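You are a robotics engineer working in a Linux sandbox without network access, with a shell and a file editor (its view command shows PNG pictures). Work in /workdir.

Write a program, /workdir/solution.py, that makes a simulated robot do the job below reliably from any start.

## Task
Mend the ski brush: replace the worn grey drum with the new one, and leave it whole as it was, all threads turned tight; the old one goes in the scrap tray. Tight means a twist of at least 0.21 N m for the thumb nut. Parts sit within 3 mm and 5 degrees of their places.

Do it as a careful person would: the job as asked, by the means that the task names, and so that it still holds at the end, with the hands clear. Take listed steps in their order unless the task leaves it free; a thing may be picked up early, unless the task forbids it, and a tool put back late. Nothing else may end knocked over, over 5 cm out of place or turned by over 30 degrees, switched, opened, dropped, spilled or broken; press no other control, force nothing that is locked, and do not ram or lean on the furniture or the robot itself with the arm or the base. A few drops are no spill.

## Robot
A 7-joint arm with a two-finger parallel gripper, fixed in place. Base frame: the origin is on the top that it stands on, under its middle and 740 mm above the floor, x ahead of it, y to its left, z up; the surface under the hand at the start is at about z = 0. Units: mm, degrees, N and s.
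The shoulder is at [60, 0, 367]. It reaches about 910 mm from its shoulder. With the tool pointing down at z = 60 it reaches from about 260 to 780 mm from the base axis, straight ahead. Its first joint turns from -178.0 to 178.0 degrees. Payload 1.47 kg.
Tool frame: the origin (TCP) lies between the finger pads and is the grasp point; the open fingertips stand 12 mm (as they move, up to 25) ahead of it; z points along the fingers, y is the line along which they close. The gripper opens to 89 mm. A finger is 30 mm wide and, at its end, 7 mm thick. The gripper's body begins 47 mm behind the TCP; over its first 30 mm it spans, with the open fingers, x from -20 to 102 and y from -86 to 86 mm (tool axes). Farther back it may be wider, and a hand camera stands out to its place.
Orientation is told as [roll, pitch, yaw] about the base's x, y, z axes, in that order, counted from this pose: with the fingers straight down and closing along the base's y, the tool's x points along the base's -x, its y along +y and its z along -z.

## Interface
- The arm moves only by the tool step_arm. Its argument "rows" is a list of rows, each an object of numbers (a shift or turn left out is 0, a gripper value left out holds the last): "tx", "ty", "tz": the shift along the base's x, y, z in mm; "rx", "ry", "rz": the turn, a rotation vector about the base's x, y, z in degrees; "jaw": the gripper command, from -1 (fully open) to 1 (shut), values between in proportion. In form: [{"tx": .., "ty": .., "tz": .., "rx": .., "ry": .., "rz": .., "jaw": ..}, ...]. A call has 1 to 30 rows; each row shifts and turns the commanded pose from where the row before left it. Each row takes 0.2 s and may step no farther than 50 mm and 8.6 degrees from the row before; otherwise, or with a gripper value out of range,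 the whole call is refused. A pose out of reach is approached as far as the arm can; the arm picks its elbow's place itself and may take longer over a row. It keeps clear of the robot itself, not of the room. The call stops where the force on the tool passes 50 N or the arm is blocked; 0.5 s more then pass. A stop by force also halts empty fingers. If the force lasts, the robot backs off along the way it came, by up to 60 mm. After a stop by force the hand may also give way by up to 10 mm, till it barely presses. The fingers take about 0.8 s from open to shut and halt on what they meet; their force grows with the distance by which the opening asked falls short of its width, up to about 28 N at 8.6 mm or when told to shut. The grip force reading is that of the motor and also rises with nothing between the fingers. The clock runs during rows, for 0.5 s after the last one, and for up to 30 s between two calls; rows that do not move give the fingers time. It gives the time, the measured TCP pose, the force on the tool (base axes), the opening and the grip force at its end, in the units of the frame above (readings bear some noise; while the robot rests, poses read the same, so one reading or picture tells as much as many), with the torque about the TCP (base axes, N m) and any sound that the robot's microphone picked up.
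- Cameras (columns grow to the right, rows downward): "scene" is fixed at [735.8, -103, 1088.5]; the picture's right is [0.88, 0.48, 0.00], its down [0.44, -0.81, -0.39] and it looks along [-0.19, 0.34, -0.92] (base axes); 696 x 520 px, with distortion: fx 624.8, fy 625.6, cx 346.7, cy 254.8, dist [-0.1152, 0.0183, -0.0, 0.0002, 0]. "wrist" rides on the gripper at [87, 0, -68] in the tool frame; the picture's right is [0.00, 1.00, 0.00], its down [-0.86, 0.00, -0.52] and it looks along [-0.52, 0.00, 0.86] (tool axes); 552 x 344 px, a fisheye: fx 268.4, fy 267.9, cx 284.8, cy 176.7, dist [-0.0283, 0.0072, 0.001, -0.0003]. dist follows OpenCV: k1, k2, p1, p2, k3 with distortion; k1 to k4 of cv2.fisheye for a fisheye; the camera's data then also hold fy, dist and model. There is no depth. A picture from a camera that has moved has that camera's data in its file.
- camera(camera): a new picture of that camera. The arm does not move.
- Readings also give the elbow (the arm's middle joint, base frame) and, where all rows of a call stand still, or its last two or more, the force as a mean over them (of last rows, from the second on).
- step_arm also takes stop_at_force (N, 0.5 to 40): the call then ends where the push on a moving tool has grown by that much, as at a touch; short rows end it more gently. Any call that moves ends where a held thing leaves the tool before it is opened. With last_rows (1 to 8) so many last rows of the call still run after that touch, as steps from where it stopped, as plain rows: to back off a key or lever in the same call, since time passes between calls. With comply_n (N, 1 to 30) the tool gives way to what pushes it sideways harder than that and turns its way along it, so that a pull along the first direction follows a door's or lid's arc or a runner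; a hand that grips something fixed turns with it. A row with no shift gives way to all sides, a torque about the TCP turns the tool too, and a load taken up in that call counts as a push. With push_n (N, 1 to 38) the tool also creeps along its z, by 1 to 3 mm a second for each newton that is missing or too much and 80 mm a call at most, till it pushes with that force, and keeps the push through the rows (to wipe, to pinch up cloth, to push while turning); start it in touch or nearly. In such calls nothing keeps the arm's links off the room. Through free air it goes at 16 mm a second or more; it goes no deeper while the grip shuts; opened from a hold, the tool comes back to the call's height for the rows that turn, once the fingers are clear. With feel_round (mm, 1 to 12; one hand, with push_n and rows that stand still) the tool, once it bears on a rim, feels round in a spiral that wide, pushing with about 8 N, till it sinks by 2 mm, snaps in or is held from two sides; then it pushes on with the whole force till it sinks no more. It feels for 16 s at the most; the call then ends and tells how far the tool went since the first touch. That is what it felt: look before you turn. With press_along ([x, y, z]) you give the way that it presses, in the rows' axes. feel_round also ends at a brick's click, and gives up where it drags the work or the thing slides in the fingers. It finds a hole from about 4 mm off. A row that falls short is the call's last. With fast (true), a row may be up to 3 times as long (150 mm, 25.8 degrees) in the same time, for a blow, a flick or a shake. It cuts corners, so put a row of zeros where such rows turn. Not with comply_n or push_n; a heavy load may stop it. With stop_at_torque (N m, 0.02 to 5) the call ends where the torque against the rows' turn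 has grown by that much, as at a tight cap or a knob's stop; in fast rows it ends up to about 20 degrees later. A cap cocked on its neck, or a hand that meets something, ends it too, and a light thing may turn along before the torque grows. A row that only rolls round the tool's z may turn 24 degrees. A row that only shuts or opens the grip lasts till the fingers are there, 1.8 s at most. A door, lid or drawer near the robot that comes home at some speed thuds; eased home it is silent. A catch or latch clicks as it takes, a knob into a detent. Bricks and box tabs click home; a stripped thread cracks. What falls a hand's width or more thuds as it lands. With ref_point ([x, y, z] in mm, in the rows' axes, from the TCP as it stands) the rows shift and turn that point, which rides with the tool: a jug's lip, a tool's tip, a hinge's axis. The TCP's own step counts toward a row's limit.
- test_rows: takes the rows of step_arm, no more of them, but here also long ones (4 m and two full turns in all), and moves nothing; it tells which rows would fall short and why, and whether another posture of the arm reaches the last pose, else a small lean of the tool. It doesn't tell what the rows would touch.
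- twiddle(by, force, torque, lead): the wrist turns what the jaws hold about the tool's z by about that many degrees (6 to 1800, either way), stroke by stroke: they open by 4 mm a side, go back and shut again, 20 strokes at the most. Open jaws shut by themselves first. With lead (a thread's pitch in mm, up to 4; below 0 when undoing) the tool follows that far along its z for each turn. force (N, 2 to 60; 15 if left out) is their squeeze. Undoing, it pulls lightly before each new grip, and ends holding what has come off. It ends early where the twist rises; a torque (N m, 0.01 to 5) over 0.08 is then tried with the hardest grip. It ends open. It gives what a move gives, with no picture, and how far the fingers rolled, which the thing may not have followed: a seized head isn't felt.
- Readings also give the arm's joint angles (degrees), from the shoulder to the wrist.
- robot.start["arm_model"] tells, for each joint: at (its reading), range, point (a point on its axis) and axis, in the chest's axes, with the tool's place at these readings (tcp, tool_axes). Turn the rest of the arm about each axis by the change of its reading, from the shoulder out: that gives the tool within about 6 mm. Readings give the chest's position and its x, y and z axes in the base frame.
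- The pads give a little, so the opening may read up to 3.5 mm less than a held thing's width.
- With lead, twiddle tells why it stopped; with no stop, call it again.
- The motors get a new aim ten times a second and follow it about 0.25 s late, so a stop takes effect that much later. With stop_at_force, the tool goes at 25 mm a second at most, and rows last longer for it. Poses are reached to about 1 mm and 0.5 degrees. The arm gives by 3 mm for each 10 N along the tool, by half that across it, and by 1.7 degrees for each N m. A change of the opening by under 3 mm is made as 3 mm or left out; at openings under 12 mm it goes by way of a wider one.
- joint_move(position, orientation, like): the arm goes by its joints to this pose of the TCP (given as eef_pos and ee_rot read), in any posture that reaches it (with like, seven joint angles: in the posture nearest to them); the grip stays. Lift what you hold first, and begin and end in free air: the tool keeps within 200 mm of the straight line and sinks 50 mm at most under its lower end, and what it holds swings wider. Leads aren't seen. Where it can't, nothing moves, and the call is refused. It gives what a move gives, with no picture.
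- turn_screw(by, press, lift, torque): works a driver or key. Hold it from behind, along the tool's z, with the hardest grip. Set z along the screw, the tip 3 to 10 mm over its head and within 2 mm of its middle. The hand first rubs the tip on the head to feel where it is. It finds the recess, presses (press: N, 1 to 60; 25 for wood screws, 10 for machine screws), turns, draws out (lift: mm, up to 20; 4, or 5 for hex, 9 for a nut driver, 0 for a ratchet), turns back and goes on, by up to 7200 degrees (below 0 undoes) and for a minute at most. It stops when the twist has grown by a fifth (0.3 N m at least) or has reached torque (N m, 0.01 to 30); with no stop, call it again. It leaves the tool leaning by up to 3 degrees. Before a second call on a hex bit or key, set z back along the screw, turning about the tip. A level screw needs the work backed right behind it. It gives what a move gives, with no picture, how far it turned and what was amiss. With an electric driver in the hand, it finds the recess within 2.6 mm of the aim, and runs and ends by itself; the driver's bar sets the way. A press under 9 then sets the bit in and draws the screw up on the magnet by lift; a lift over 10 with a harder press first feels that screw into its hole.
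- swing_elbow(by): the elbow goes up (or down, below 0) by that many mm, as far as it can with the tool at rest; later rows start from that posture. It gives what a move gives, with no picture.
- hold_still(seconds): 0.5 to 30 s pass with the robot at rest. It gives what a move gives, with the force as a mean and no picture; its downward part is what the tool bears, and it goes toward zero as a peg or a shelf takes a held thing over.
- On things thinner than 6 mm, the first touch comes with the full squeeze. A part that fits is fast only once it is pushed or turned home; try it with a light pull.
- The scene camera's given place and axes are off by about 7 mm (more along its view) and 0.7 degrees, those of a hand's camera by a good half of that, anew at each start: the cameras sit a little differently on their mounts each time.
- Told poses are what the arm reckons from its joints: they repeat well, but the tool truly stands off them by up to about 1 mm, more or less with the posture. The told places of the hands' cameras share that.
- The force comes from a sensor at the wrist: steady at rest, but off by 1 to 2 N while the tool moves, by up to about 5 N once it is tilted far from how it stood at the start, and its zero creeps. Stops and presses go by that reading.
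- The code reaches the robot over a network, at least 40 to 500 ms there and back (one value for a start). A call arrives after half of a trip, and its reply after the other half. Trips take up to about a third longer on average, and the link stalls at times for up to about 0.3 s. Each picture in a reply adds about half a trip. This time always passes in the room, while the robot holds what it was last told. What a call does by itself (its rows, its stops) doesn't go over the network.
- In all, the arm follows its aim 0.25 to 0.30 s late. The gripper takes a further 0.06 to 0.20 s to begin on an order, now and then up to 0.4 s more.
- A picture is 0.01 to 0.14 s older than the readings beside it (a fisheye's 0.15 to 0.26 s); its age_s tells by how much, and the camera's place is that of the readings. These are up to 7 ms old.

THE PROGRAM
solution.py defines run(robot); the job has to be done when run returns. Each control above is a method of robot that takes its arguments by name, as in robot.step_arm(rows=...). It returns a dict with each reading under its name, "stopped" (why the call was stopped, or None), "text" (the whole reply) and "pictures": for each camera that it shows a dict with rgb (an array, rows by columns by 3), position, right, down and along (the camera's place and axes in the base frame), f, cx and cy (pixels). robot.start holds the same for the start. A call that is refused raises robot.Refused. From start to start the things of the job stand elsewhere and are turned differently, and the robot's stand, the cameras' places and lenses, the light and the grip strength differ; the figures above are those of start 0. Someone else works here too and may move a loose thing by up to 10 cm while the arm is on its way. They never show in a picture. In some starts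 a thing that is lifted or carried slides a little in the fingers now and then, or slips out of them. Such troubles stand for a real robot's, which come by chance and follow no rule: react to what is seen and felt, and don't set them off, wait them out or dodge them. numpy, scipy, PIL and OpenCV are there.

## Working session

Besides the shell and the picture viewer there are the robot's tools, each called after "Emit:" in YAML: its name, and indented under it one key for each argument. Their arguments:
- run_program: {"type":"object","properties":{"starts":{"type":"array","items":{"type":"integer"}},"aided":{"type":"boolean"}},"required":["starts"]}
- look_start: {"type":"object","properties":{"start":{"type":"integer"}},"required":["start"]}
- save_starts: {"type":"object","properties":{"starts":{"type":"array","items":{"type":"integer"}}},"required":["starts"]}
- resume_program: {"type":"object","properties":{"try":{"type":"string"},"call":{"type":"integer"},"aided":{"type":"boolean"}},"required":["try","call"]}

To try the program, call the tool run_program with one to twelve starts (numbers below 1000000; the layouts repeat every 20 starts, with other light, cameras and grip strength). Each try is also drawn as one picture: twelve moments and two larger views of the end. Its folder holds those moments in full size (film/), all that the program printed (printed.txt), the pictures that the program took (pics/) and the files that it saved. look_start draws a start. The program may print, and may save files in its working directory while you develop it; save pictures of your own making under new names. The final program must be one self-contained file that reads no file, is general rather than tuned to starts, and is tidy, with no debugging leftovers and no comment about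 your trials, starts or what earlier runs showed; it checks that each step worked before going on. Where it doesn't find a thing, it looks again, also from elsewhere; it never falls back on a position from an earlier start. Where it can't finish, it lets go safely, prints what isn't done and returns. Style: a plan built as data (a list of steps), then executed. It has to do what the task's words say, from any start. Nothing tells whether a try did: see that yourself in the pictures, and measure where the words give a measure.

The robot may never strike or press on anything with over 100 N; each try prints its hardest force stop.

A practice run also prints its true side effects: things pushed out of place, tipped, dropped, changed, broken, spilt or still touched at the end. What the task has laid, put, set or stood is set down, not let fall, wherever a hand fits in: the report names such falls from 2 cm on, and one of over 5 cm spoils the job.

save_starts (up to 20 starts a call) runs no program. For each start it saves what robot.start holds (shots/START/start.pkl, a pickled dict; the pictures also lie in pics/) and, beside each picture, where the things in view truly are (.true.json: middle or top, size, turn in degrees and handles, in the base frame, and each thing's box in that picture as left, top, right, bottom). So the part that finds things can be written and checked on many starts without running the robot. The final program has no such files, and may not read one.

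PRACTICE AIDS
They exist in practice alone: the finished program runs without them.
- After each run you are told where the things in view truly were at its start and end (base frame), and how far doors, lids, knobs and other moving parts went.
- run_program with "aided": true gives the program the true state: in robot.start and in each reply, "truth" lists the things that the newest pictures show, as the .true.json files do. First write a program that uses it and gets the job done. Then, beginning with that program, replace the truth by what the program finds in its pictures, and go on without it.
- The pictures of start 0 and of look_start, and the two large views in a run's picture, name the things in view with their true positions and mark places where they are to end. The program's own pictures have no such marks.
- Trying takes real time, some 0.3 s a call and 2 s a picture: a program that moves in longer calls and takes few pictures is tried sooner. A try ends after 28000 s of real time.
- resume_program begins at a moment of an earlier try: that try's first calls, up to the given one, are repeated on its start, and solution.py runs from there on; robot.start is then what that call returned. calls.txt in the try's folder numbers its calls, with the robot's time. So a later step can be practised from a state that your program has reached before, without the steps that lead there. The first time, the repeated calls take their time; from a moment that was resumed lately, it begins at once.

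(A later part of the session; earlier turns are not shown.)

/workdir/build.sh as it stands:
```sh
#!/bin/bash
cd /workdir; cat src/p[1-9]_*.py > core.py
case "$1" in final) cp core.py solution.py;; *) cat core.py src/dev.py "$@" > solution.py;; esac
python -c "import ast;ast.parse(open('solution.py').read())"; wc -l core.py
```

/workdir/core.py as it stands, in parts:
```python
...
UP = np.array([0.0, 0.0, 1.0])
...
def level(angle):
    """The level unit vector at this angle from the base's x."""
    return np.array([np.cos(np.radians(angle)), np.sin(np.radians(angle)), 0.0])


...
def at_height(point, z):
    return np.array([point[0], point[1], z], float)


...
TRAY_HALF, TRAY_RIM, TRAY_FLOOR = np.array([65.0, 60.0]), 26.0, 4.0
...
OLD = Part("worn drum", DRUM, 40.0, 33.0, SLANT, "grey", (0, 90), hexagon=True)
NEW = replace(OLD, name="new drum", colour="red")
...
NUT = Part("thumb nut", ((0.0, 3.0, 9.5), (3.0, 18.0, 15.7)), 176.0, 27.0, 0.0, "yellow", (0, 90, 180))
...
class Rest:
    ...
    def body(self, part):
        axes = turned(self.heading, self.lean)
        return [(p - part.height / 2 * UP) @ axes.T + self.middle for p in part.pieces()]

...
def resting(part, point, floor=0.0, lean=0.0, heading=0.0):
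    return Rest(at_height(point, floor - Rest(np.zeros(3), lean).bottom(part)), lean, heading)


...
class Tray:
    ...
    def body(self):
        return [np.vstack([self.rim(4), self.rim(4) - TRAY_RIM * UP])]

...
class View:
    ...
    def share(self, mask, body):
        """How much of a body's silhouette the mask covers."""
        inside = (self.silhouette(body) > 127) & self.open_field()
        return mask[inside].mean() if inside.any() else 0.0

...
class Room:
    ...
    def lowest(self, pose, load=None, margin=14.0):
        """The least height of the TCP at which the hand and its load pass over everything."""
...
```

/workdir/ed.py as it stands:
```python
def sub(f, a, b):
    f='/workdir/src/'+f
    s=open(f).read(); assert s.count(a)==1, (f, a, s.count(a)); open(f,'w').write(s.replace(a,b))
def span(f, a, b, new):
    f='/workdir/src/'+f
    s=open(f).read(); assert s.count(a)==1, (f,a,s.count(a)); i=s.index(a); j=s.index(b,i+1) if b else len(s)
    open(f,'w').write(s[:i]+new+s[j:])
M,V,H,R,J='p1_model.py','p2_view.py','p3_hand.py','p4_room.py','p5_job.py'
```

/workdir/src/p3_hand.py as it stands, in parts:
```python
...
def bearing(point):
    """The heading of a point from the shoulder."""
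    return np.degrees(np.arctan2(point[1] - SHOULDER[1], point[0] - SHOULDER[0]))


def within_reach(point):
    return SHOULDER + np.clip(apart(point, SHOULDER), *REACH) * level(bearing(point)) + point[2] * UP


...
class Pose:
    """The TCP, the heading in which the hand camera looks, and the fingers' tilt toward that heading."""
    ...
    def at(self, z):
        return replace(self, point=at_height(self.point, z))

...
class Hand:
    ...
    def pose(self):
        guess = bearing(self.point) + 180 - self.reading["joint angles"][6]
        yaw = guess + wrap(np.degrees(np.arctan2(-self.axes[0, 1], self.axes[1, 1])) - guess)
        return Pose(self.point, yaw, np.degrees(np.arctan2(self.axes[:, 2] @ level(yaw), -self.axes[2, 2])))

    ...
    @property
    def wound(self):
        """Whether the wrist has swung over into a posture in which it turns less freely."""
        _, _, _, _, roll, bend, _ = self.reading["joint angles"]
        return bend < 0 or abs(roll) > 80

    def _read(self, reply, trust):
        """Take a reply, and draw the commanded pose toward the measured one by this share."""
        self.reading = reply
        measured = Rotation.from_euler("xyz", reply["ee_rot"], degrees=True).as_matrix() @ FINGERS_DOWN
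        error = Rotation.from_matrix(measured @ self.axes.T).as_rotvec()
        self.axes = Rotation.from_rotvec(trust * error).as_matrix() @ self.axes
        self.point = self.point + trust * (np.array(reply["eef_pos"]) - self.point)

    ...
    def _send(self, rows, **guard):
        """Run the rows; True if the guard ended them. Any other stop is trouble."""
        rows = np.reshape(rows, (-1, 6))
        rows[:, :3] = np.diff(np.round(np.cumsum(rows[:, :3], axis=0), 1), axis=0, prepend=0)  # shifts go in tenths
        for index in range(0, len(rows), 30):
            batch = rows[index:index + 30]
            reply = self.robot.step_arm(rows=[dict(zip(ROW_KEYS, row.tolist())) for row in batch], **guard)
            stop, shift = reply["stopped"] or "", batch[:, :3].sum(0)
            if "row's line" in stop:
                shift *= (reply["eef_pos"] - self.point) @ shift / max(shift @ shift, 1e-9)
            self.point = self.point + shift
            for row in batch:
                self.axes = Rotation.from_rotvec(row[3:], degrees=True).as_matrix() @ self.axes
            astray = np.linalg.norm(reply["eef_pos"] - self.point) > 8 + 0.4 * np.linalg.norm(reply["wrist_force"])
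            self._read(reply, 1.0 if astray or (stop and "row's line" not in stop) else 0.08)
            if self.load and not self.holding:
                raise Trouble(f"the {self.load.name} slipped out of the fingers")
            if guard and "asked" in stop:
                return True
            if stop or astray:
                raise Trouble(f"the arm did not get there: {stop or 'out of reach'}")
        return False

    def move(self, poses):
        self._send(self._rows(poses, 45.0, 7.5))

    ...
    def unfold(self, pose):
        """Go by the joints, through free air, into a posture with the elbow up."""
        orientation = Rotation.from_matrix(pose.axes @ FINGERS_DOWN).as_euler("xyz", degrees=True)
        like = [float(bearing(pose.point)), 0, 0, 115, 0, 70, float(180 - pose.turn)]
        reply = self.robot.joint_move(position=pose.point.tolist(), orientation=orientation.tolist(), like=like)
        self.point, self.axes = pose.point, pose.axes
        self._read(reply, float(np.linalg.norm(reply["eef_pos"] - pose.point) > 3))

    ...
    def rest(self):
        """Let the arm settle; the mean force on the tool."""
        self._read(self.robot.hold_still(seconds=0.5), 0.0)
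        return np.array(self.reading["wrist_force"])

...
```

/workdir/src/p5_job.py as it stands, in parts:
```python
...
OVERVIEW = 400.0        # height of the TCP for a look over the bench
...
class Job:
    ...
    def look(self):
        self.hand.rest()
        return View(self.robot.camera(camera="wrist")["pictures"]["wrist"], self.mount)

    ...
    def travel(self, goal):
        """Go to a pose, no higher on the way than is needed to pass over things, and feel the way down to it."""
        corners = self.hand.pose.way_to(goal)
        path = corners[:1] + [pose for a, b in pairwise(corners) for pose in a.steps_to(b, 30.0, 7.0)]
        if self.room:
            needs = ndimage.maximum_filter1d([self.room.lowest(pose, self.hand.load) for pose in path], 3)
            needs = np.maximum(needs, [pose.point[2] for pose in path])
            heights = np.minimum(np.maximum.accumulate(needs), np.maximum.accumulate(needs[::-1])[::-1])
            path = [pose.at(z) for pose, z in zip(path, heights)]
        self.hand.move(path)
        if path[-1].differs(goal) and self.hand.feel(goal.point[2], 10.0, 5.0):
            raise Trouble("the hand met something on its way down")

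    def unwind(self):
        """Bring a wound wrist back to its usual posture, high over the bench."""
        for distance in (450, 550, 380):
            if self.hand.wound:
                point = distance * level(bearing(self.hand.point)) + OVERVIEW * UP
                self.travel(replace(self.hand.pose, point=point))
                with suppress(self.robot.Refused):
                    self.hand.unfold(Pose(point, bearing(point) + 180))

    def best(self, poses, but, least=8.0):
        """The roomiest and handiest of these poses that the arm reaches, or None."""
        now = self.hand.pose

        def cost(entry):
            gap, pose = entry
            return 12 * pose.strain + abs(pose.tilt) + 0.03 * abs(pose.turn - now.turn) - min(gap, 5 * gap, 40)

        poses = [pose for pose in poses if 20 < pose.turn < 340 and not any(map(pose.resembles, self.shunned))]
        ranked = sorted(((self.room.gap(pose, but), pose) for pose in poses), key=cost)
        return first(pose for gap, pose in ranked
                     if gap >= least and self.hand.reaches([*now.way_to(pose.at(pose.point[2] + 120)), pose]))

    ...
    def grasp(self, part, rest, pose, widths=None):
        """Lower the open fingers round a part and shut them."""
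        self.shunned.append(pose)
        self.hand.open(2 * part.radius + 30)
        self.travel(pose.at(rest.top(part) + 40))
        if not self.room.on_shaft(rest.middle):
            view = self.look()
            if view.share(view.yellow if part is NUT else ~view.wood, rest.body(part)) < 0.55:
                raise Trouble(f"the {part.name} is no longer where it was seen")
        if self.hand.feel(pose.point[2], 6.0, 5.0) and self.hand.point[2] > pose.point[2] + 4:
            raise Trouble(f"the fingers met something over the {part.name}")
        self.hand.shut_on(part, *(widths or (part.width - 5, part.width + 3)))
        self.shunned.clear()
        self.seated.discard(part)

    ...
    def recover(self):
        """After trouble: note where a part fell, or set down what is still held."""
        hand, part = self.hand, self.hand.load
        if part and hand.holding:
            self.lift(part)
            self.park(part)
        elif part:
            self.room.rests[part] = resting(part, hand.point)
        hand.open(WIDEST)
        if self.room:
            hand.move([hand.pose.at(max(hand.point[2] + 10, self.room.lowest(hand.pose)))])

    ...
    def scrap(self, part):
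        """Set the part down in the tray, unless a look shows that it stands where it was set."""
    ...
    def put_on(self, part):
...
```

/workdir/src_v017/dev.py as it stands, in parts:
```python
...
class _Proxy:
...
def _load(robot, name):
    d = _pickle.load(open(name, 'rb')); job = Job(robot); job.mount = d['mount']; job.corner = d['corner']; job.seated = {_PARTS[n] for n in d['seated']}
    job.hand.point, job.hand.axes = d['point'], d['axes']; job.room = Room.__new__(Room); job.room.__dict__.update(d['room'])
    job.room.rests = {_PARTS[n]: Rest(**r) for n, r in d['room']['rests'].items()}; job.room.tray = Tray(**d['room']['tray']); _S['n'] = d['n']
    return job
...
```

```bash
cd /workdir && grep -h "left the tool" runs/017_start*/log.txt runs/016_start*/log.txt | sed 's/J \[.*\] //' | cut -c1-260 | head -12; grep -B3 -A8 "no longer" runs/017_start46/log.txt | cut -c1-220 | head -30; grep -n "camera" runs/017_start46/log.txt | grep "# 28[0-9]" | cut -c1-80; ls runs/017_start46/pics | tail -30
```

```text
     # 230 step_ {'n': 14} t 407.2 [308.4, 395.2, 135.7] [-0.1, -41.8, -33.2] F [0.2, 0.5, -0.1] Mz -0.06 op 0.0 stopped in row 6: the held thing left the tool; the commanded pose is now the measured one
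     # 130 step_ {'stop_at_force': 12.0, 'n': 24} t 229.3 [380.9, 269.9, 217.8] [0.4, -42.0, 139.8] F [0.0, 0.2, -0.5] Mz 0.01 op 16.4 stopped in row 22: the held thing left the tool; the commanded pose is now the measured one
     # 118 step_ {'stop_at_force': 12.0, 'n': 15} t 183.9 [480.0, 169.8, 227.2] [0.0, 0.1, -38.1] F [-0.1, 0.0, 0.2] Mz 0.01 op 0.0 stopped in row 14: the held thing left the tool; the commanded pose is now the measured one
     # 191 step_ {'n': 13} t 329.8 [397.4, 324.4, 221.0] [0.2, -41.7, -26.2] F [-0.5, -0.8, -0.4] Mz 0.08 op 42.9 stopped in row 5: the held thing left the tool; the commanded pose is now the measured one
   <! carry_to_shaft Trouble('the arm did not get there: stopped in row 5: the held thing left the tool; the commanded pose is now the measured one')
 <! put_on Trouble('the arm did not get there: stopped in row 5: the held thing left the tool; the commanded pose is now the measured one')
       # 272 step_ {'n': 5} t 542.2 [587.3, 195.1, 78.8] [-0.5, 0.1, 150.3] F [-1.3, 0.1, 6.0] Mz 0.0 op 0.0 stopped in row 5: the held thing left the tool; the commanded pose is now the measured one
     # 453 step_ {'n': 15} t 879.5 [571.1, 165.0, 224.3] [-0.4, -41.9, -79.5] F [0.0, 0.3, 0.2] Mz 0.0 op 0.0 stopped in row 6: the held thing left the tool; the commanded pose is now the measured one
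       # 568 step_ {'n': 30} t 1097.3 [514.7, 112.9, 70.8] [0.0, -21.7, -28.1] F [0.3, 0.6, 0.1] Mz -0.02 op 0.0 stopped in row 5: the held thing left the tool; the commanded pose is now the measured one
       # 135 step_ {'n': 8} t 220.5 [293.4, -183.7, 61.6] [-0.2, -0.1, 92.0] F [-0.2, 0.2, 0.0] Mz 0.0 op 0.0 stopped in row 8: the held thing left the tool; the commanded pose is now the measured one
     # 329 step_ {'n': 2} t 596.2 [213.3, 506.3, 70.0] [-0.4, -42.1, 3.2] F [-0.6, -0.4, 0.0] Mz 0.05 op 0.0 stopped in row 2: the held thing left the tool; the commanded pose is now the measured one
       # 430 step_ {'n': 30} t 773.6 [547.2, 257.1, 70.6] [0.0, 0.1, 99.0] F [-0.2, -0.1, -0.2] Mz -0.01 op 0.0 stopped in row 11: the held thing left the tool; the commanded pose is now the measured one
     # 267 step_ {'stop_at_force': 10.0, 'n': 1} t 487.6 [327.8, 108.6, 57.6] [0.2, -0.2, 132.0] F [0.2, -0.2, -0.2] Mz 0.0 op 62.0 J [-4, 14, 17, 162, -39, 6, 98] 
     # 268 hold_ {'seconds': 0.5} t 488.8 [327.9, 108.8, 57.9] [0.1, -0.1, 132.1] F [0.0, -0.2, -0.1] Mz 0.0 op 62.0 J [-4, 14, 17, 162, -39, 6, 98] 
     # 269 camera wrist pic 26 new[380.0, 270.0, 61.0]y-120.0t0 white[380.0, 270.0, 103.0]y-60.0t0 grip[380.0, 270.0, 150.0]y-132.0t0 nut[280.0, 147.0, 9.0]y-140.0t0 old[148.0, 312.0, 25.0]y19.0t0
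   <! grasp Trouble('the thumb nut is no longer where it was seen')
 <! screw_on Trouble('the thumb nut is no longer where it was seen')
 > recover 
   # 270 step_ {'n': 1} t 490.5 [327.9, 108.8, 57.8] [0.1, -0.1, 132.1] F [0.3, -0.2, -0.2] Mz -0.01 op 88.8 J [-4, 14, 17, 162, -39, 6, 98] 
   # 271 step_ {'n': 1} t 491.4 [327.8, 108.7, 67.3] [0.1, -0.1, 132.1] F [0.4, -0.4, -0.4] Mz 0.0 op 88.8 J [-9, 12, 23, 163, -33, 8, 94] 
 > screw_on  thumb nut
   > find  thumb nut
     > examine  thumb nut [327.8 109.    9. ]
       # 273 step_ {'n': 3} t 492.9 [341.1, 94.1, 130.3] [-0.2, -0.1, 132.3] F [0.2, -0.3, -0.2] Mz 0.0 op 88.8 J [-22, -9, 44, 164, 16, 23, 55] 
       # 274 hold_ {'seconds': 0.5} t 494.1 [340.9, 94.0, 129.9] [-0.1, -0.1, 132.2] F [0.1, -0.3, -0.2] Mz 0.0 op 88.8 J [-22, -9, 44, 164, 16, 23, 55] 
--
     # 283 step_ {'stop_at_force': 10.0, 'n': 1} t 506.4 [280.3, 147.7, 58.2] [0.1, -0.1, -35.9] F [0.4, -0.3, -0.3] Mz 0.0 op 62.0 J [23, 11, 4, 168, -24, 2, -93] 
     # 284 hold_ {'seconds': 0.5} t 507.5 [280.4, 147.6, 58.3] [0.1, -0.1, -36.0] F [0.3, -0.4, -0.1] Mz 0.0 op 62.0 J [23, 11, 4, 168, -24, 2, -93] 
     # 285 camera wrist pic 29 new[380.0, 270.0, 61.0]y-120.0t0 white[380.0, 270.0, 103.0]y-60.0t0 grip[380.0, 270.0, 150.0]y-132.0t0 nut[280.0, 147.0, 9.0]y-140.0t0 old[148.0, 312.0, 25.0]y19.0t0
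   <! grasp Trouble('the thumb nut is no longer where it was seen')
 <! screw_on Trouble('the thumb nut is no longer where it was seen')
 > recover 
   # 286 step_ {'n': 1} t 509.1 [280.4, 147.6, 58.3] [0.1, -0.1, -36.0] F [0.5, -0.3, -0.3] Mz 0.0 op 88.8 J [23, 11, 4, 168, -24, 2, -93] 
   # 287 step_ {'n': 1} t 510.1 [280.2, 147.4, 67.7] [0.1, -0.1, -36.0] F [0.4, -0.4, -0.5] Mz -0.01 op 88.8 J [17, 8, 11, 168, -20, 4, -96] 
 > screw_on  thumb nut
   > find  thumb nut
     > examine  thumb nut [280.4 147.4   9. ]
       # 289 step_ {'n': 3} t 511.6 [263.7, 159.6, 130.1] [0.2, -0.2, -35.9] F [0.4, -0.2, -0.3] Mz -0.01 op 88.8 J [12, -16, 32, 171, 21, 23, -120] 
       # 290 hold_ {'seconds': 0.5} t 512.8 [264.2, 159.6, 129.8] [0.1, -0.1, -36.0] F [0.2, -0.2, -0.4] Mz 0.0 op 88.8 J [12, -16, 32, 171, 21, 23, -120] 
394:     # 285 camera wrist pic 29 new[380.0, 270.0, 61.0]y-120.0t0 white[380.0,
278_wrist.json
278_wrist.png
282_wrist.json
282_wrist.png
287_wrist.json
287_wrist.png
302_wrist.json
302_wrist.png
307_wrist.json
307_wrist.png
313_wrist.json
313_wrist.png
319_wrist.json
319_wrist.png
323_wrist.json
323_wrist.png
329_wrist.json
329_wrist.png
336_wrist.json
336_wrist.png
340_wrist.json
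340_wrist.png
346_wrist.json
346_wrist.png
419_wrist.json
419_wrist.png
423_wrist.json
423_wrist.png
425_wrist.json
425_wrist.png
```

```bash
cd /workdir && ls runs/017_start46/pics/*.png | sed -n 29,33p; cat t11.py; sed -n 1,140p src/p2_view.py
```

```text
runs/017_start46/pics/319_wrist.png
runs/017_start46/pics/323_wrist.png
runs/017_start46/pics/329_wrist.png
runs/017_start46/pics/336_wrist.png
runs/017_start46/pics/340_wrist.png
from lib1 import *
ims=[]
for spec in sys.argv[1:]:
    run,names=spec.split(':'); run='runs/'+run
    for f,step,tr,part,nxt in pics(run):
        if f.split('/')[-1].split('_')[0] in names.split(','):
            room,mount=state(run,step)
            v=View(load(f),mount if 'wrist' in f else np.zeros(6))
            t0=room.tray; tray=room.tray=find_tray(v,room.tray.middle) or room.tray
            field,ex=room.field(v),room.explained(v,part); known=field&~ex
            trayed = v.reddish & (v.silhouette(tray.body()) > 0)
            mask = ndimage.binary_fill_holes(v.yellow if part is NUT else ~v.wood & ~trayed)&~ex
            key=[k for k,p in SHORT.items() if p is part][0]
            r=find_part(v,part,tr[key][0],tray,field,ex)
            s,r2=match_part(v,part,tr[key][0],0,mask,known)
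            m=np.full(v.rgb.shape,200,np.uint8); m[trayed]=(255,150,150); m[mask]=0; m[~known]=m[~known]//2+np.array([0,0,100],np.uint8)
            im=v.rgb.astype(np.uint8).copy()
            for body,col in ((r2.body(part),(255,0,0)),)+(((r.body(part),(0,255,0)),) if r else ()):
                cs,_=cv2.findContours((v.silhouette(body)>127).astype(np.uint8),cv2.RETR_EXTERNAL,cv2.CHAIN_APPROX_NONE)
                cv2.drawContours(m,cs,-1,col,1)
            print(f,tr[key],r and (r.middle,r.lean),'|',round(s,2),r2.lean,round(v.share_round(mask,r2.body(part)),2))
            x,y=v.project(tr[key][0]).astype(int)
            for i in (im,m): ims.append(cv2.resize(np.pad(i,((60,60),(60,60),(0,0)))[y:y+120,x:x+120],None,fx=2,fy=2,interpolation=cv2.INTER_NEAREST))
mont(ims,6)
# ---------------------------------------------------------------- pictures

def hulls(mask):
    """The mask with its patches filled out to their convex outlines."""
    filled = mask.astype(np.uint8)
    for outline in cv2.findContours(filled, cv2.RETR_EXTERNAL, cv2.CHAIN_APPROX_SIMPLE)[0]:
        cv2.fillConvexPoly(filled, cv2.convexHull(outline), 1)
    return filled > 0


class View:
    """A picture with its camera and its colours, which are taken relative to the bench's wood."""

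    def __init__(self, picture, mount=np.zeros(6)):
        self.picture = picture
        self.rgb = picture["rgb"].astype(np.float32)
        self.focal = np.array([picture["f"], picture.get("fy", picture["f"])])
        self.centre = np.array([picture["cx"], picture["cy"]])
        self.dist = np.array(picture.get("dist", np.zeros(5)), float)
        self.fisheye = picture.get("model") == "fisheye"
        self.remount(mount)
        self._classify()

    def remount(self, mount):
        """Correct the camera's told place by a shift and a turn in its own axes."""
        told = np.column_stack([self.picture[k] for k in ("right", "down", "along")])
        self.position = self.picture["position"] + told @ mount[:3]
        self.axes = told @ Rotation.from_rotvec(mount[3:], degrees=True).as_matrix()

    def _classify(self):
        logs = np.log(cv2.GaussianBlur(self.rgb, (0, 0), 0.7) + 8)
        rg, gb, light = logs[..., 0] - logs[..., 1], logs[..., 1] - logs[..., 2], logs.mean(-1)
        woody = (rg > 0.05) & (rg < 0.45) & (gb > 0.22) & (gb < 0.7) & (light > np.percentile(light, 50))
        if not woody.any():
            raise Trouble("the bench is not in the picture")
        rg, gb, light = (c - np.median(c[woody]) for c in (rg, gb, light))
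        self.yellow = hulls((gb - rg > 0.25) & (gb > 0.2) & (light > -1.2))  # glare bleaches the nut's middle
        self.red = (rg - gb > 0.42) & (rg > 0.25) & (light > -1.6)
        self.reddish = (rg - gb > 0.2) & (rg > 0.04)
        self.blue = (rg + gb < -0.95) & (light > -1.6)
        self.wood = (gb + 0.25 * light > -0.2) & (light > -1.3) & (np.abs(gb - rg) < 0.25)
        self.dark = (light < -0.7) & ~self.wood
        self.ruddiness = cv2.GaussianBlur(rg - gb, (0, 0), 2.0)
        self.paints = {"yellow": self.yellow, "red": self.red, "blue": self.blue}

    def project(self, points):
        local = (np.asarray(points) - self.position) @ self.axes
        d = self.dist
        if self.fisheye:
            off = np.maximum(np.hypot(local[..., 0], local[..., 1]), 1e-9)
            t = np.arctan2(off, local[..., 2])
            bent = np.where(t < 1.4, t * np.polyval([d[3], d[2], d[1], d[0], 1], t * t), t)
            flat = local[..., :2] * (bent / off)[..., None]
        else:
            flat = np.clip(local[..., :2] / np.maximum(local[..., 2:], 1.0), -1.2, 1.2)
            flat = flat * np.polyval([d[4], d[1], d[0], 1], (flat ** 2).sum(-1))[..., None]
        return flat * self.focal + self.centre

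    def on_plane(self, pixels, z):
        """Where the rays through these pixels meet the level plane at z."""
        flat = ((np.asarray(pixels, float) - self.centre) / self.focal).reshape(-1, 1, 2)
        undistort = cv2.fisheye.undistortPoints if self.fisheye else cv2.undistortPoints
        flat = undistort(flat, np.eye(3), self.dist).reshape(-1, 2)
        rays = np.column_stack([flat, np.ones(len(flat))]) @ self.axes.T
        points = self.position + rays * ((z - self.position[2]) / np.minimum(rays[:, 2:], -0.02))
        return points.reshape(np.shape(pixels)[:-1] + (3,))

    def scale(self, point):
        """Pixels to the millimetre at this point."""
        return self.focal[0] / np.linalg.norm(point - self.position)

    def sample(self, image, points):
        """The picture's values at a grid of points; zero outside it."""
        pixels = self.project(points).astype(np.float32)
        return cv2.remap(image.astype(np.float32), pixels[..., 0], pixels[..., 1], cv2.INTER_LINEAR)

    def patch(self, image, point, reach, step=0.25):
        """A level square round a point, seen from above, and its offsets as complex numbers."""
        x, y = np.meshgrid(*[np.arange(-reach, reach + step / 2, step)] * 2)
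        return self.sample(image, point + np.dstack([x, y, 0 * x])), x + 1j * y

    def open_field(self):
        """The pixels that neither the fingers nor the lens's rim can hide."""
        rows, columns = np.indices(self.wood.shape)
        x, y = (columns - self.centre[0]) / self.focal[0], (rows - self.centre[1]) / self.focal[1]
        if not self.fisheye:
            return np.ones(self.wood.shape, bool)
        return (np.hypot(x, y) < 0.98) & ((y < 0.13) | ((np.abs(x) < 0.3) & (y < 0.4)))

    def silhouette(self, body, corner=(0, 0), shape=None):
        mask = np.zeros(shape or self.wood.shape, np.uint8)
        for piece in body:
            pixels = np.round((self.project(piece) - corner) * 16).astype(np.int32)
            cv2.fillConvexPoly(mask, cv2.convexHull(pixels), 255, cv2.LINE_AA, 4)
        return mask

    def share(self, mask, body):
        """How much of a body's silhouette the mask covers."""
        inside = (self.silhouette(body) > 127) & self.open_field()
        return mask[inside].mean() if inside.any() else 0.0

    def share_round(self, mask, body):
        """How much of a band 10 mm wide round a body's silhouette the mask covers."""
        distance = ndimage.distance_transform_edt(self.silhouette(body) < 128) / self.scale(body[0].mean(0))
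        band = (distance > 2) & (distance < 12)
        return mask[band].mean() if band.any() else 1.0

    def blobs(self, mask, z, least, most):
        """Points at height z behind the mask's patches whose area, in square mm, is in this range."""
        _, _, stats, middles = cv2.connectedComponentsWithStats(mask.astype(np.uint8))
        found = [(self.on_plane(m, z), s[cv2.CC_STAT_AREA]) for s, m in zip(stats[1:], middles[1:]) if s[4] > 20]
        return [p for p, area in found if least < area / self.scale(p) ** 2 < most]

    def fit(self, mask, known, model, starts):
        """Lay the silhouette of model(x, y, heading) over a mask; the best score (to 1) and arguments."""
        points = np.vstack(model(*starts[0]))
        scale = self.scale(points.mean(0))
        pixels, size = self.project(points), np.array(mask.shape[::-1])
        low = np.clip(pixels.min(0) - 35 * scale, 0, size).astype(int)
        high = np.clip(pixels.max(0) + 35 * scale, 0, size).astype(int)
        if np.any(high - low < 8):
            return 0.0, starts[0]
        window = np.s_[low[1]:high[1], low[0]:high[0]]
        weight = known[window].astype(np.float32)
        target = cv2.GaussianBlur(mask[window].astype(np.float32), (0, 0), 0.8) * weight
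        fringe = cv2.getStructuringElement(cv2.MORPH_ELLIPSE, (2 * int(5 * scale + 1) + 1,) * 2)

        def misfit(arguments):
            inner = self.silhouette(model(*arguments), low, weight.shape).astype(np.float32) / 255
            outer = cv2.dilate(inner, fringe) - inner
            filled = (target * inner).sum() / max((weight * inner).sum(), 0.6 * inner.sum(), 1)
            return (target * outer).sum() / max((weight * outer).sum(), 1) - filled

        results = [optimize.minimize(misfit, s, method="Nelder-Mead", options=dict(
            initial_simplex=np.vstack([s, s + np.diag([5.0, 5.0, 15.0])]), xatol=0.15, fatol=2e-3, maxfev=150))
            for s in map(np.array, starts)]
        best = min(results, key=lambda r: r.fun)
        return -best.fun, best.x

    def bore(self, part, top):
```

```bash
cd /workdir && python t11.py 017_start46:319,323,329,336,340 2>&1 | tail
```

```text
runs/017_start46/pics/319_wrist.png (array([280., 147.,   9.]), -140.0, 0.0) (array([280.4, 147.8,   9. ]), 0) | 1.1 0 0.0
runs/017_start46/pics/323_wrist.png (array([280., 147.,   9.]), -140.0, 0.0) (array([280.5 , 147.01,   9.  ]), 0) | 0.56 0 0.0
runs/017_start46/pics/329_wrist.png (array([280., 147.,   9.]), -140.0, 0.0) (array([280.81, 147.1 ,   9.  ]), 0) | 0.72 0 0.0
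runs/017_start46/pics/336_wrist.png (array([280., 147.,   9.]), -140.0, 0.0) (array([281.02, 146.7 ,   9.  ]), 0) | 0.6 0 0.0
runs/017_start46/pics/340_wrist.png (array([280., 147.,   9.]), -140.0, 0.0) (array([280.54, 147.46,   9.  ]), 0) | 1.11 0 0.0
```

View /workdir/v/a.png

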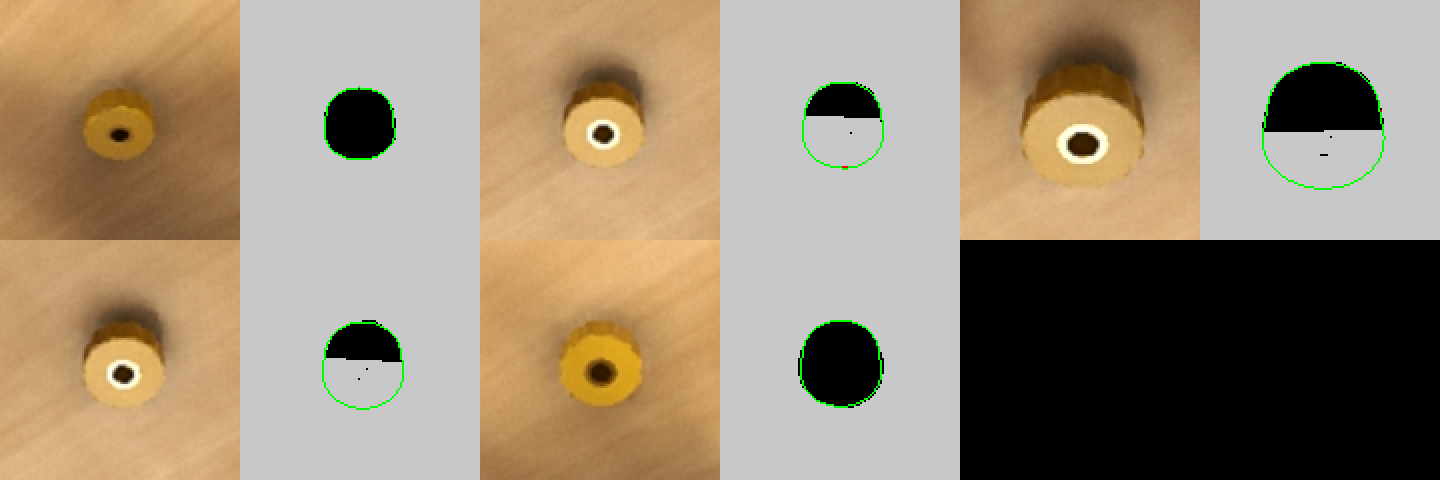

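```bash
cd /workdir && python - <<'E'
from ed import *
span(H,'    def wound(self):','    def _read(','''    def wound(self):
        """Whether the shoulder or the wrist has swung over into a posture in which it turns less freely."""
        swivel, _, upper_roll, _, lower_roll, bend, _ = self.reading["joint angles"]
        return max(abs(swivel), abs(upper_roll)) > 125 or abs(lower_roll) > 80 or bend < 0

''')
sub(H,'''            if self.load and not self.holding:
''','''            if "left the tool" in stop:
                self.rest()
            if self.load and not self.holding:
''')
sub(J,'''            view = self.look()
            if view.share(view.yellow if part is NUT else ~view.wood, rest.body(part)) < 0.55:
''','''            view = self.look()
            mask, least = (view.yellow, 0.3) if part is NUT else (~view.wood, 0.55)
            if view.share(mask, rest.body(part)) < least:
''')
sub(J,'''        if self.room:
            hand.move([hand.pose.at(max(hand.point[2] + 10, self.room.lowest(hand.pose)))])
''','''        if self.room:
            clear = max(hand.point[2] + 10, self.room.lowest(hand.pose))
            try:
                hand.move([hand.pose.at(clear)])
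            except Trouble:     # a folded or stretched arm can only rise aslant
                hand.move([replace(hand.pose, point=within_reach(at_height(hand.point, clear)))])
''')
sub(J,'''"""After trouble: note where a part fell, or set down what is still held."""''','''"""After trouble: note where a part fell, or set down what is still held, and raise the hand."""''')
sub(J,'''"""Bring a wound wrist back''','''"""Bring a wound arm back''')
E
cat > src/x_try.py <<'E'


def run(robot):
    job = _load(_Proxy(robot), '/workdir/runs/017_start47/state4.pkl')
    job.hand._read(robot.start, 1.0)
    job.seated.clear(); job.scrapped = True
    job.room.rests[OLD] = resting(OLD, np.array([195., 161, 0]), TRAY_FLOOR)
    job.recover(); print(job.hand.reading['joint angles'])
    job.scrap(OLD); print(job.hand.reading['joint angles'])
    job.put_on(NEW)
E
./build.sh src/x_try.py
```

```text
1228 core.py
```

Emit:
resume_program:
  try: "017_start47"
  call: 163
  aided: true

```text
start 47: the program crashed; ended at 301 s after 3 calls; force stops 0; side effects: none; picture: runs/019_start47/film.png
truly, at the start (base frame, mm): new drum middle [533.0, 136.0, 21.0], turned -95.0 degrees; white nylon drum middle [430.0, 120.0, 103.0], turned 0.0 degrees; brush grip middle [430.0, 120.0, 150.0], turned 0.0 degrees; thumb nut middle [430.0, 120.0, 185.0], turned 0.0 degrees; worn grey drum middle [430.0, 120.0, 61.0], turned 0.0 degrees; roto scrap top [200.0, 160.0, 4.0], turned 0.0 degrees
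truly, at the end (base frame, mm): new drum middle [533.0, 136.0, 21.0], turned -95.0 degrees; white nylon drum middle [377.0, 282.0, 21.0], turned 24.0 degrees; brush grip middle [346.0, -27.0, 26.0], turned -23.0 degrees; thumb nut middle [516.0, -27.0, 9.0], turned -158.0 degrees; worn grey drum middle [195.0, 162.0, 25.0], turned -8.0 degrees; roto scrap top [200.0, 160.0, 4.0], turned 0.0 degrees; scrap tray middle [200.0, 160.0, 13.0], turned 0.0 degrees; purple grip wax tin middle [10.0, 490.0, 28.0], turned 54.0 degrees; blue grip wax tin middle [-60.0, 480.0, 28.0], turned 41.0 degrees; green grip wax tin middle [-130.0, 490.0, 28.0], turned 28.0 degrees
[168.5, 31.4, -98.2, 163.7, 58.6, 37.0, 66.3]
Traceback (most recent call last):
  File "solution.py", line 1317, in run
    job.scrap(OLD); print(job.hand.reading['joint angles'])
    ~~~~~~~~~^^^^^
  File "solution.py", line 1130, in scrap
    rest = self.find(part)
  File "solution.py", line 1275, in g
    try: r = f(*a, **k)
             ~^^^^^^^^^
  File "solution.py", line 834, in find
    self.unwind()
    ~~~~~~~~~~~^^
  File "solution.py", line 893, in unwind
    self.travel(replace(self.hand.pose, point=point))
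    ~~~~~~~~~~~^^^^^^^^^^^^^^^^^^^^^^^^^^^^^^^^^^^^^^
  File "solution.py", line 884, in travel
    self.hand.move(path)
    ~~~~~~~~~~~~~~^^^^^^
  File "solution.py", line 557, in move
    self._send(self._rows(poses, 45.0, 7.5))
    ~~~~~~~~~~^^^^^^^^^^^^^^^^^^^^^^^^^^^^^^
  File "solution.py", line 553, in _send
    raise Trouble(f"the arm did not get there: {stop or 'out of reach'}")
<run_path>.Trouble: the arm did not get there: out of reach
```

```bash
cd /workdir && cut -c1-220 runs/019_start47/log.txt; cat runs/019_start47/calls.txt | tail -4 | cut -c1-600
```

```text
 > recover 
   # 144 step_ {'n': 1} t 299.1 [194.6, 204.3, 113.8] [0.0, 0.2, 129.9] F [0.1, -0.1, -0.4] Mz 0.01 op 88.9 J [175, 31, -100, 169, 64, 35, 64] 
   # 145 step_ {'n': 1} t 300.0 [211.4, 229.6, 124.7] [0.1, 0.2, 129.9] F [0.0, -0.2, -0.3] Mz 0.0 op 88.9 J [168, 31, -98, 164, 59, 37, 66] 
 > find  worn drum
   # 146 step_ {'n': 11} t 301.2 [219.2, 251.3, 167.0] [0.0, 0.2, 129.9] F [0.0, -0.1, -0.4] Mz 0.01 op 88.9 J [175, 35, -110, 160, 49, 46, 73] 
 <! find Trouble('the arm did not get there: out of reach')
163 298.1 s step_arm
164 299.1 s step_arm
165 300.0 s step_arm
166 301.2 s step_arm
```

```bash
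cd /workdir && python - <<'E'
from ed import *
span(J,'    def unwind(self):','    def best(','''    def unwind(self):
        """Bring a wound arm back to its usual posture, high over the bench."""
        for distance in (450, 550, 380):
            if self.hand.wound:
                point = distance * level(bearing(self.hand.point)) + OVERVIEW * UP
                with suppress(Trouble, self.robot.Refused):
                    self.travel(replace(self.hand.pose, point=point))
                    self.hand.unfold(Pose(point, bearing(point) + 180))

''')
E
./build.sh src/x_try.py
```

```text
1228 core.py
```

Emit:
resume_program:
  try: "017_start47"
  call: 163
  aided: true

```text
start 47: the program ran to its end; ended at 405 s after 55 calls; force stops 0; side effects: none; picture: runs/020_start47/film.png
truly, at the start (base frame, mm): new drum middle [533.0, 136.0, 21.0], turned -95.0 degrees; white nylon drum middle [430.0, 120.0, 103.0], turned 0.0 degrees; brush grip middle [430.0, 120.0, 150.0], turned 0.0 degrees; thumb nut middle [430.0, 120.0, 185.0], turned 0.0 degrees; worn grey drum middle [430.0, 120.0, 61.0], turned 0.0 degrees; roto scrap top [200.0, 160.0, 4.0], turned 0.0 degrees
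truly, at the end (base frame, mm): new drum middle [430.0, 120.0, 61.0], turned 60.0 degrees; white nylon drum middle [377.0, 282.0, 21.0], turned 24.0 degrees; brush grip middle [346.0, -27.0, 26.0], turned -23.0 degrees; thumb nut middle [516.0, -27.0, 9.0], turned -158.0 degrees; worn grey drum middle [195.0, 162.0, 25.0], turned -8.0 degrees; roto scrap top [200.0, 160.0, 4.0], turned 0.0 degrees; scrap tray middle [200.0, 160.0, 13.0], turned 0.0 degrees; leaflet middle [701.0, 377.0, 133.0], turned 11.0 degrees
[168.1, 31.2, -98.0, 163.7, 58.6, 36.7, 66.1]
[55.2, -20.8, -31.7, 122.3, -11.1, 76.0, -35.0]
```

```bash
cd /workdir && cut -c1-200 runs/020_start47/log.txt | head -50
```

```text
 > recover 
   # 144 step_ {'n': 1} t 299.1 [194.6, 204.3, 113.8] [0.0, 0.2, 129.9] F [0.1, -0.1, -0.4] Mz 0.01 op 88.9 J [175, 31, -100, 169, 64, 35, 64] 
   # 145 step_ {'n': 1} t 300.0 [211.7, 229.2, 123.9] [0.1, 0.2, 129.9] F [-0.1, -0.1, -0.5] Mz 0.01 op 88.9 J [168, 31, -98, 164, 59, 37, 66] 
 > find  worn drum
   # 146 step_ {'n': 11} t 301.2 [218.7, 251.3, 167.0] [0.0, 0.2, 129.9] F [0.1, 0.1, -0.4] Mz 0.01 op 88.9 J [175, 35, -110, 160, 49, 46, 73] 
   # 147 step_ {'n': 11} t 304.1 [294.4, 465.0, 400.4] [0.1, 0.3, 129.9] F [0.2, -0.3, -0.4] Mz 0.0 op 88.9 J [127, 27, -80, 94, 27, 83, 95] 
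   # 148 joint {'position': [293.6752580708613, 465.03208792191214, 400.0], 'orientation': [0.0, 0.0, -116.67919698368063], 'like': [63.320803016319374, 0, 0, 115, 0, 70, 0.0]} t 307.0 [293.9, 464.6, 
   > examine  worn drum [195. 161.  25.]
     # 150 step_ {'n': 20} t 312.1 [199.0, 236.4, 129.9] [0.1, 0.1, 109.7] F [0.1, 0.0, -0.3] Mz 0.02 op 88.9 J [51, -11, 10, 168, 5, 22, 127] 
     # 151 hold_ {'seconds': 0.5} t 313.3 [199.1, 236.8, 130.2] [0.1, 0.1, 109.8] F [0.2, 0.1, -0.3] Mz 0.01 op 88.9 J [51, -11, 10, 168, 5, 22, 126] 
     # 152 camera wrist pic 1 new[533.0, 136.0, 21.0]y-95.0t0 white[377.0, 282.0, 21.0]y24.0t0 grip[346.0, -27.0, 26.0]y-23.0t0 nut[516.0, -27.0, 9.0]y-158.0t0 old[195.0, 162.0, 25.0]y-8.0t0
     < spot Rest([194.8 162.5  25. ] l0 h0 c22.3)
     # 154 step_ {'n': 26} t 320.6 [274.7, 171.6, 129.7] [-0.1, 0.1, -69.5] F [-0.1, -0.1, -0.3] Mz 0.01 op 88.9 J [68, -12, -34, 168, -17, 23, -60] 
     # 155 hold_ {'seconds': 0.5} t 321.8 [275.0, 171.6, 129.9] [-0.1, 0.1, -69.6] F [0.0, 0.0, -0.4] Mz 0.02 op 88.9 J [68, -12, -34, 168, -17, 23, -60] 
     # 156 camera wrist pic 2 new[533.0, 136.0, 21.0]y-95.0t0 white[377.0, 282.0, 21.0]y24.0t0 grip[346.0, -27.0, 26.0]y-23.0t0 nut[516.0, -27.0, 9.0]y-158.0t0 old[195.0, 162.0, 25.0]y-8.0t0
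     < spot Rest([195.4 162.1  25. ] l0 h0 c21.1)
   < examine Rest([195.1 162.3  25. ] l0 h0 c21.7)
 < find Rest([195.1 162.3  25. ] l0 h0 c21.7)
 # 157 hold_ {'seconds': 0.5} t 324.0 [275.0, 171.6, 129.9] [-0.1, 0.1, -69.6] F [-0.1, -0.1, -0.3] Mz 0.02 op 88.9 J [68, -12, -34, 168, -17, 23, -60] 
 # 158 camera wrist pic 3 new[533.0, 136.0, 21.0]y-95.0t0 white[377.0, 282.0, 21.0]y24.0t0 grip[346.0, -27.0, 26.0]y-23.0t0 nut[516.0, -27.0, 9.0]y-158.0t0 old[195.0, 162.0, 25.0]y-8.0t0
 # 159 step_ {'n': 11} t 327.6 [430.5, 119.2, 399.4] [0.3, 0.0, -22.1] F [0.0, -0.1, -0.6] Mz 0.01 op 88.9 J [75, -28, -46, 122, -20, 78, -122] 
 # 160 hold_ {'seconds': 0.5} t 328.8 [430.4, 119.2, 399.3] [0.3, -0.1, -22.2] F [0.0, -0.1, -0.4] Mz 0.02 op 88.9 J [75, -28, -46, 122, -20, 78, -122] 
 # 161 camera wrist pic 4 new[533.0, 136.0, 21.0]y-95.0t0 white[377.0, 282.0, 21.0]y24.0t0 grip[346.0, -27.0, 26.0]y-23.0t0 nut[516.0, -27.0, 9.0]y-158.0t0 old[195.0, 162.0, 25.0]y-8.0t0
 # 162 step_ {'n': 14} t 332.7 [430.6, 119.3, 399.8] [-0.1, -0.2, -117.2] F [0.1, -0.1, -0.4] Mz 0.02 op 88.9 J [55, -21, -32, 122, -11, 76, -35] 
 # 163 hold_ {'seconds': 0.5} t 333.8 [430.6, 119.4, 399.9] [-0.1, -0.2, -117.0] F [0.2, -0.3, -0.4] Mz 0.01 op 88.9 J [55, -21, -32, 122, -11, 76, -35] 
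 # 164 camera wrist pic 5 new[533.0, 136.0, 21.0]y-95.0t0 white[377.0, 282.0, 21.0]y24.0t0 grip[346.0, -27.0, 26.0]y-23.0t0 nut[516.0, -27.0, 9.0]y-158.0t0 old[195.0, 162.0, 25.0]y-8.0t0
 > find  new drum
   > examine  new drum [534.6 134.7  21. ]
     # 166 step_ {'n': 7} t 336.6 [524.4, 91.3, 234.8] [0.1, -0.2, -104.3] F [-0.1, -0.2, -0.2] Mz 0.01 op 88.9 J [51, 10, -41, 124, 8, 49, -71] 
     # 167 step_ {'stop_at_force': 10.0, 'n': 4} t 338.1 [523.3, 91.1, 217.8] [0.1, -0.2, -104.3] F [0.1, 0.0, -0.3] Mz 0.02 op 88.9 J [53, 12, -43, 125, 11, 46, -73] 
     # 168 hold_ {'seconds': 0.5} t 339.4 [523.4, 91.3, 218.1] [0.1, -0.2, -104.3] F [0.0, -0.1, -0.1] Mz 0.01 op 88.9 J [53, 12, -43, 125, 11, 46, -73] 
     # 169 camera wrist pic 6 new[533.0, 136.0, 21.0]y-95.0t0 white[377.0, 282.0, 21.0]y24.0t0 grip[346.0, -27.0, 26.0]y-23.0t0 nut[516.0, -27.0, 9.0]y-158.0t0 old[195.0, 162.0, 25.0]y-8.0t0
     < spot Rest([534.  135.1  21. ] l0 h0 c-6.1)
     # 171 step_ {'n': 26} t 346.2 [545.5, 179.7, 188.8] [-0.2, 0.0, 75.9] F [0.0, -0.2, -0.5] Mz 0.02 op 88.9 J [78, 39, -65, 114, 44, 56, 95] 
     # 172 hold_ {'seconds': 0.5} t 347.4 [545.4, 179.5, 188.8] [-0.2, 0.0, 76.0] F [0.1, -0.2, -0.4] Mz 0.01 op 88.9 J [78, 39, -65, 114, 43, 56, 95] 
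     # 173 camera wrist pic 7 new[533.0, 136.0, 21.0]y-95.0t0 white[377.0, 282.0, 21.0]y24.0t0 grip[346.0, -27.0, 26.0]y-23.0t0 nut[516.0, -27.0, 9.0]y-158.0t0 old[195.0, 162.0, 25.0]y-8.0t0
     < spot Rest([533.7 135.2  21. ] l0 h0 c-6.0)
   < examine Rest([533.8 135.1  21. ] l0 h0 c-6.1)
 < find Rest([533.8 135.1  21. ] l0 h0 c-6.1)
 > grasp  new drum Rest([533.8 135.1  21. ] l0 h0 c-6.1) Pose([533.8 135.1  33. ] d160 t42)
   # 175 step_ {'n': 1} t 349.7 [545.5, 179.5, 188.7] [-0.2, 0.0, 76.0] F [0.1, -0.1, -0.5] Mz 0.01 op 84.7 J [78, 39, -65, 114, 43, 56, 95] 
   # 176 step_ {'n': 22} t 354.9 [533.5, 135.1, 81.9] [0.1, -41.8, 176.0] F [-0.2, 0.1, -0.4] Mz 0.03 op 84.7 J [29, 63, -29, 69, 31, 97, 0] 
   # 177 hold_ {'seconds': 0.5} t 356.1 [533.4, 135.3, 81.8] [0.0, -41.8, 176.0] F [0.0, 0.2, -0.6] Mz 0.04 op 84.7 J [29, 63, -29, 69, 31, 97, 0] 
   # 178 camera wrist pic 8 new[533.0, 136.0, 21.0]y-95.0t0 white[377.0, 282.0, 21.0]y24.0t0 grip[346.0, -27.0, 26.0]y-23.0t0 nut[516.0, -27.0, 9.0]y-158.0t0 old[195.0, 162.0, 25.0]y-8.0t0
   # 179 step_ {'stop_at_force': 6.0, 'n': 10} t 359.2 [533.9, 135.4, 33.1] [0.0, -41.8, 176.0] F [0.0, 0.3, -0.4] Mz 0.05 op 84.7 J [27, 69, -27, 66, 32, 94, 0] 
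   # 180 step_ {'n': 2} t 361.3 [533.9, 135.5, 33.2] [0.1, -41.7, 176.0] F [-0.3, 0.2, -0.3] Mz 0.03 op 54.7 J [27, 69, -27, 66, 32, 94, 0] 
 > carry_to_shaft  new drum 40.0 [151.5 211.5 271.5 331.5 391.5 451.5]
   > lift  new drum
     # 181 step_ {'stop_at_force': 12.0, 'n': 3} t 362.6 [533.4, 135.7, 48.3] [0.1, -41.8, 176.0] F [-0.1, 0.1, -1.0] Mz 0.01 op 54.7 J [27, 67, -27, 67, 31, 94, 0] 
   < at_shaft Pose([430.6 119.8  73. ] d314 t42)
```

```bash
cd /workdir && ./build.sh && grep -c "" solution.py && tail -3 solution.py
```

```text
1228 core.py
1308
    except Exception:
        _log(_tb.format_exc()); print('CRASH', _tb.format_exc()[-400:])
    print('t', _S['t'], 'calls', _S['n'], 'pics', _S['pic'], 'cpu', round(_time.process_time() - t0))
```

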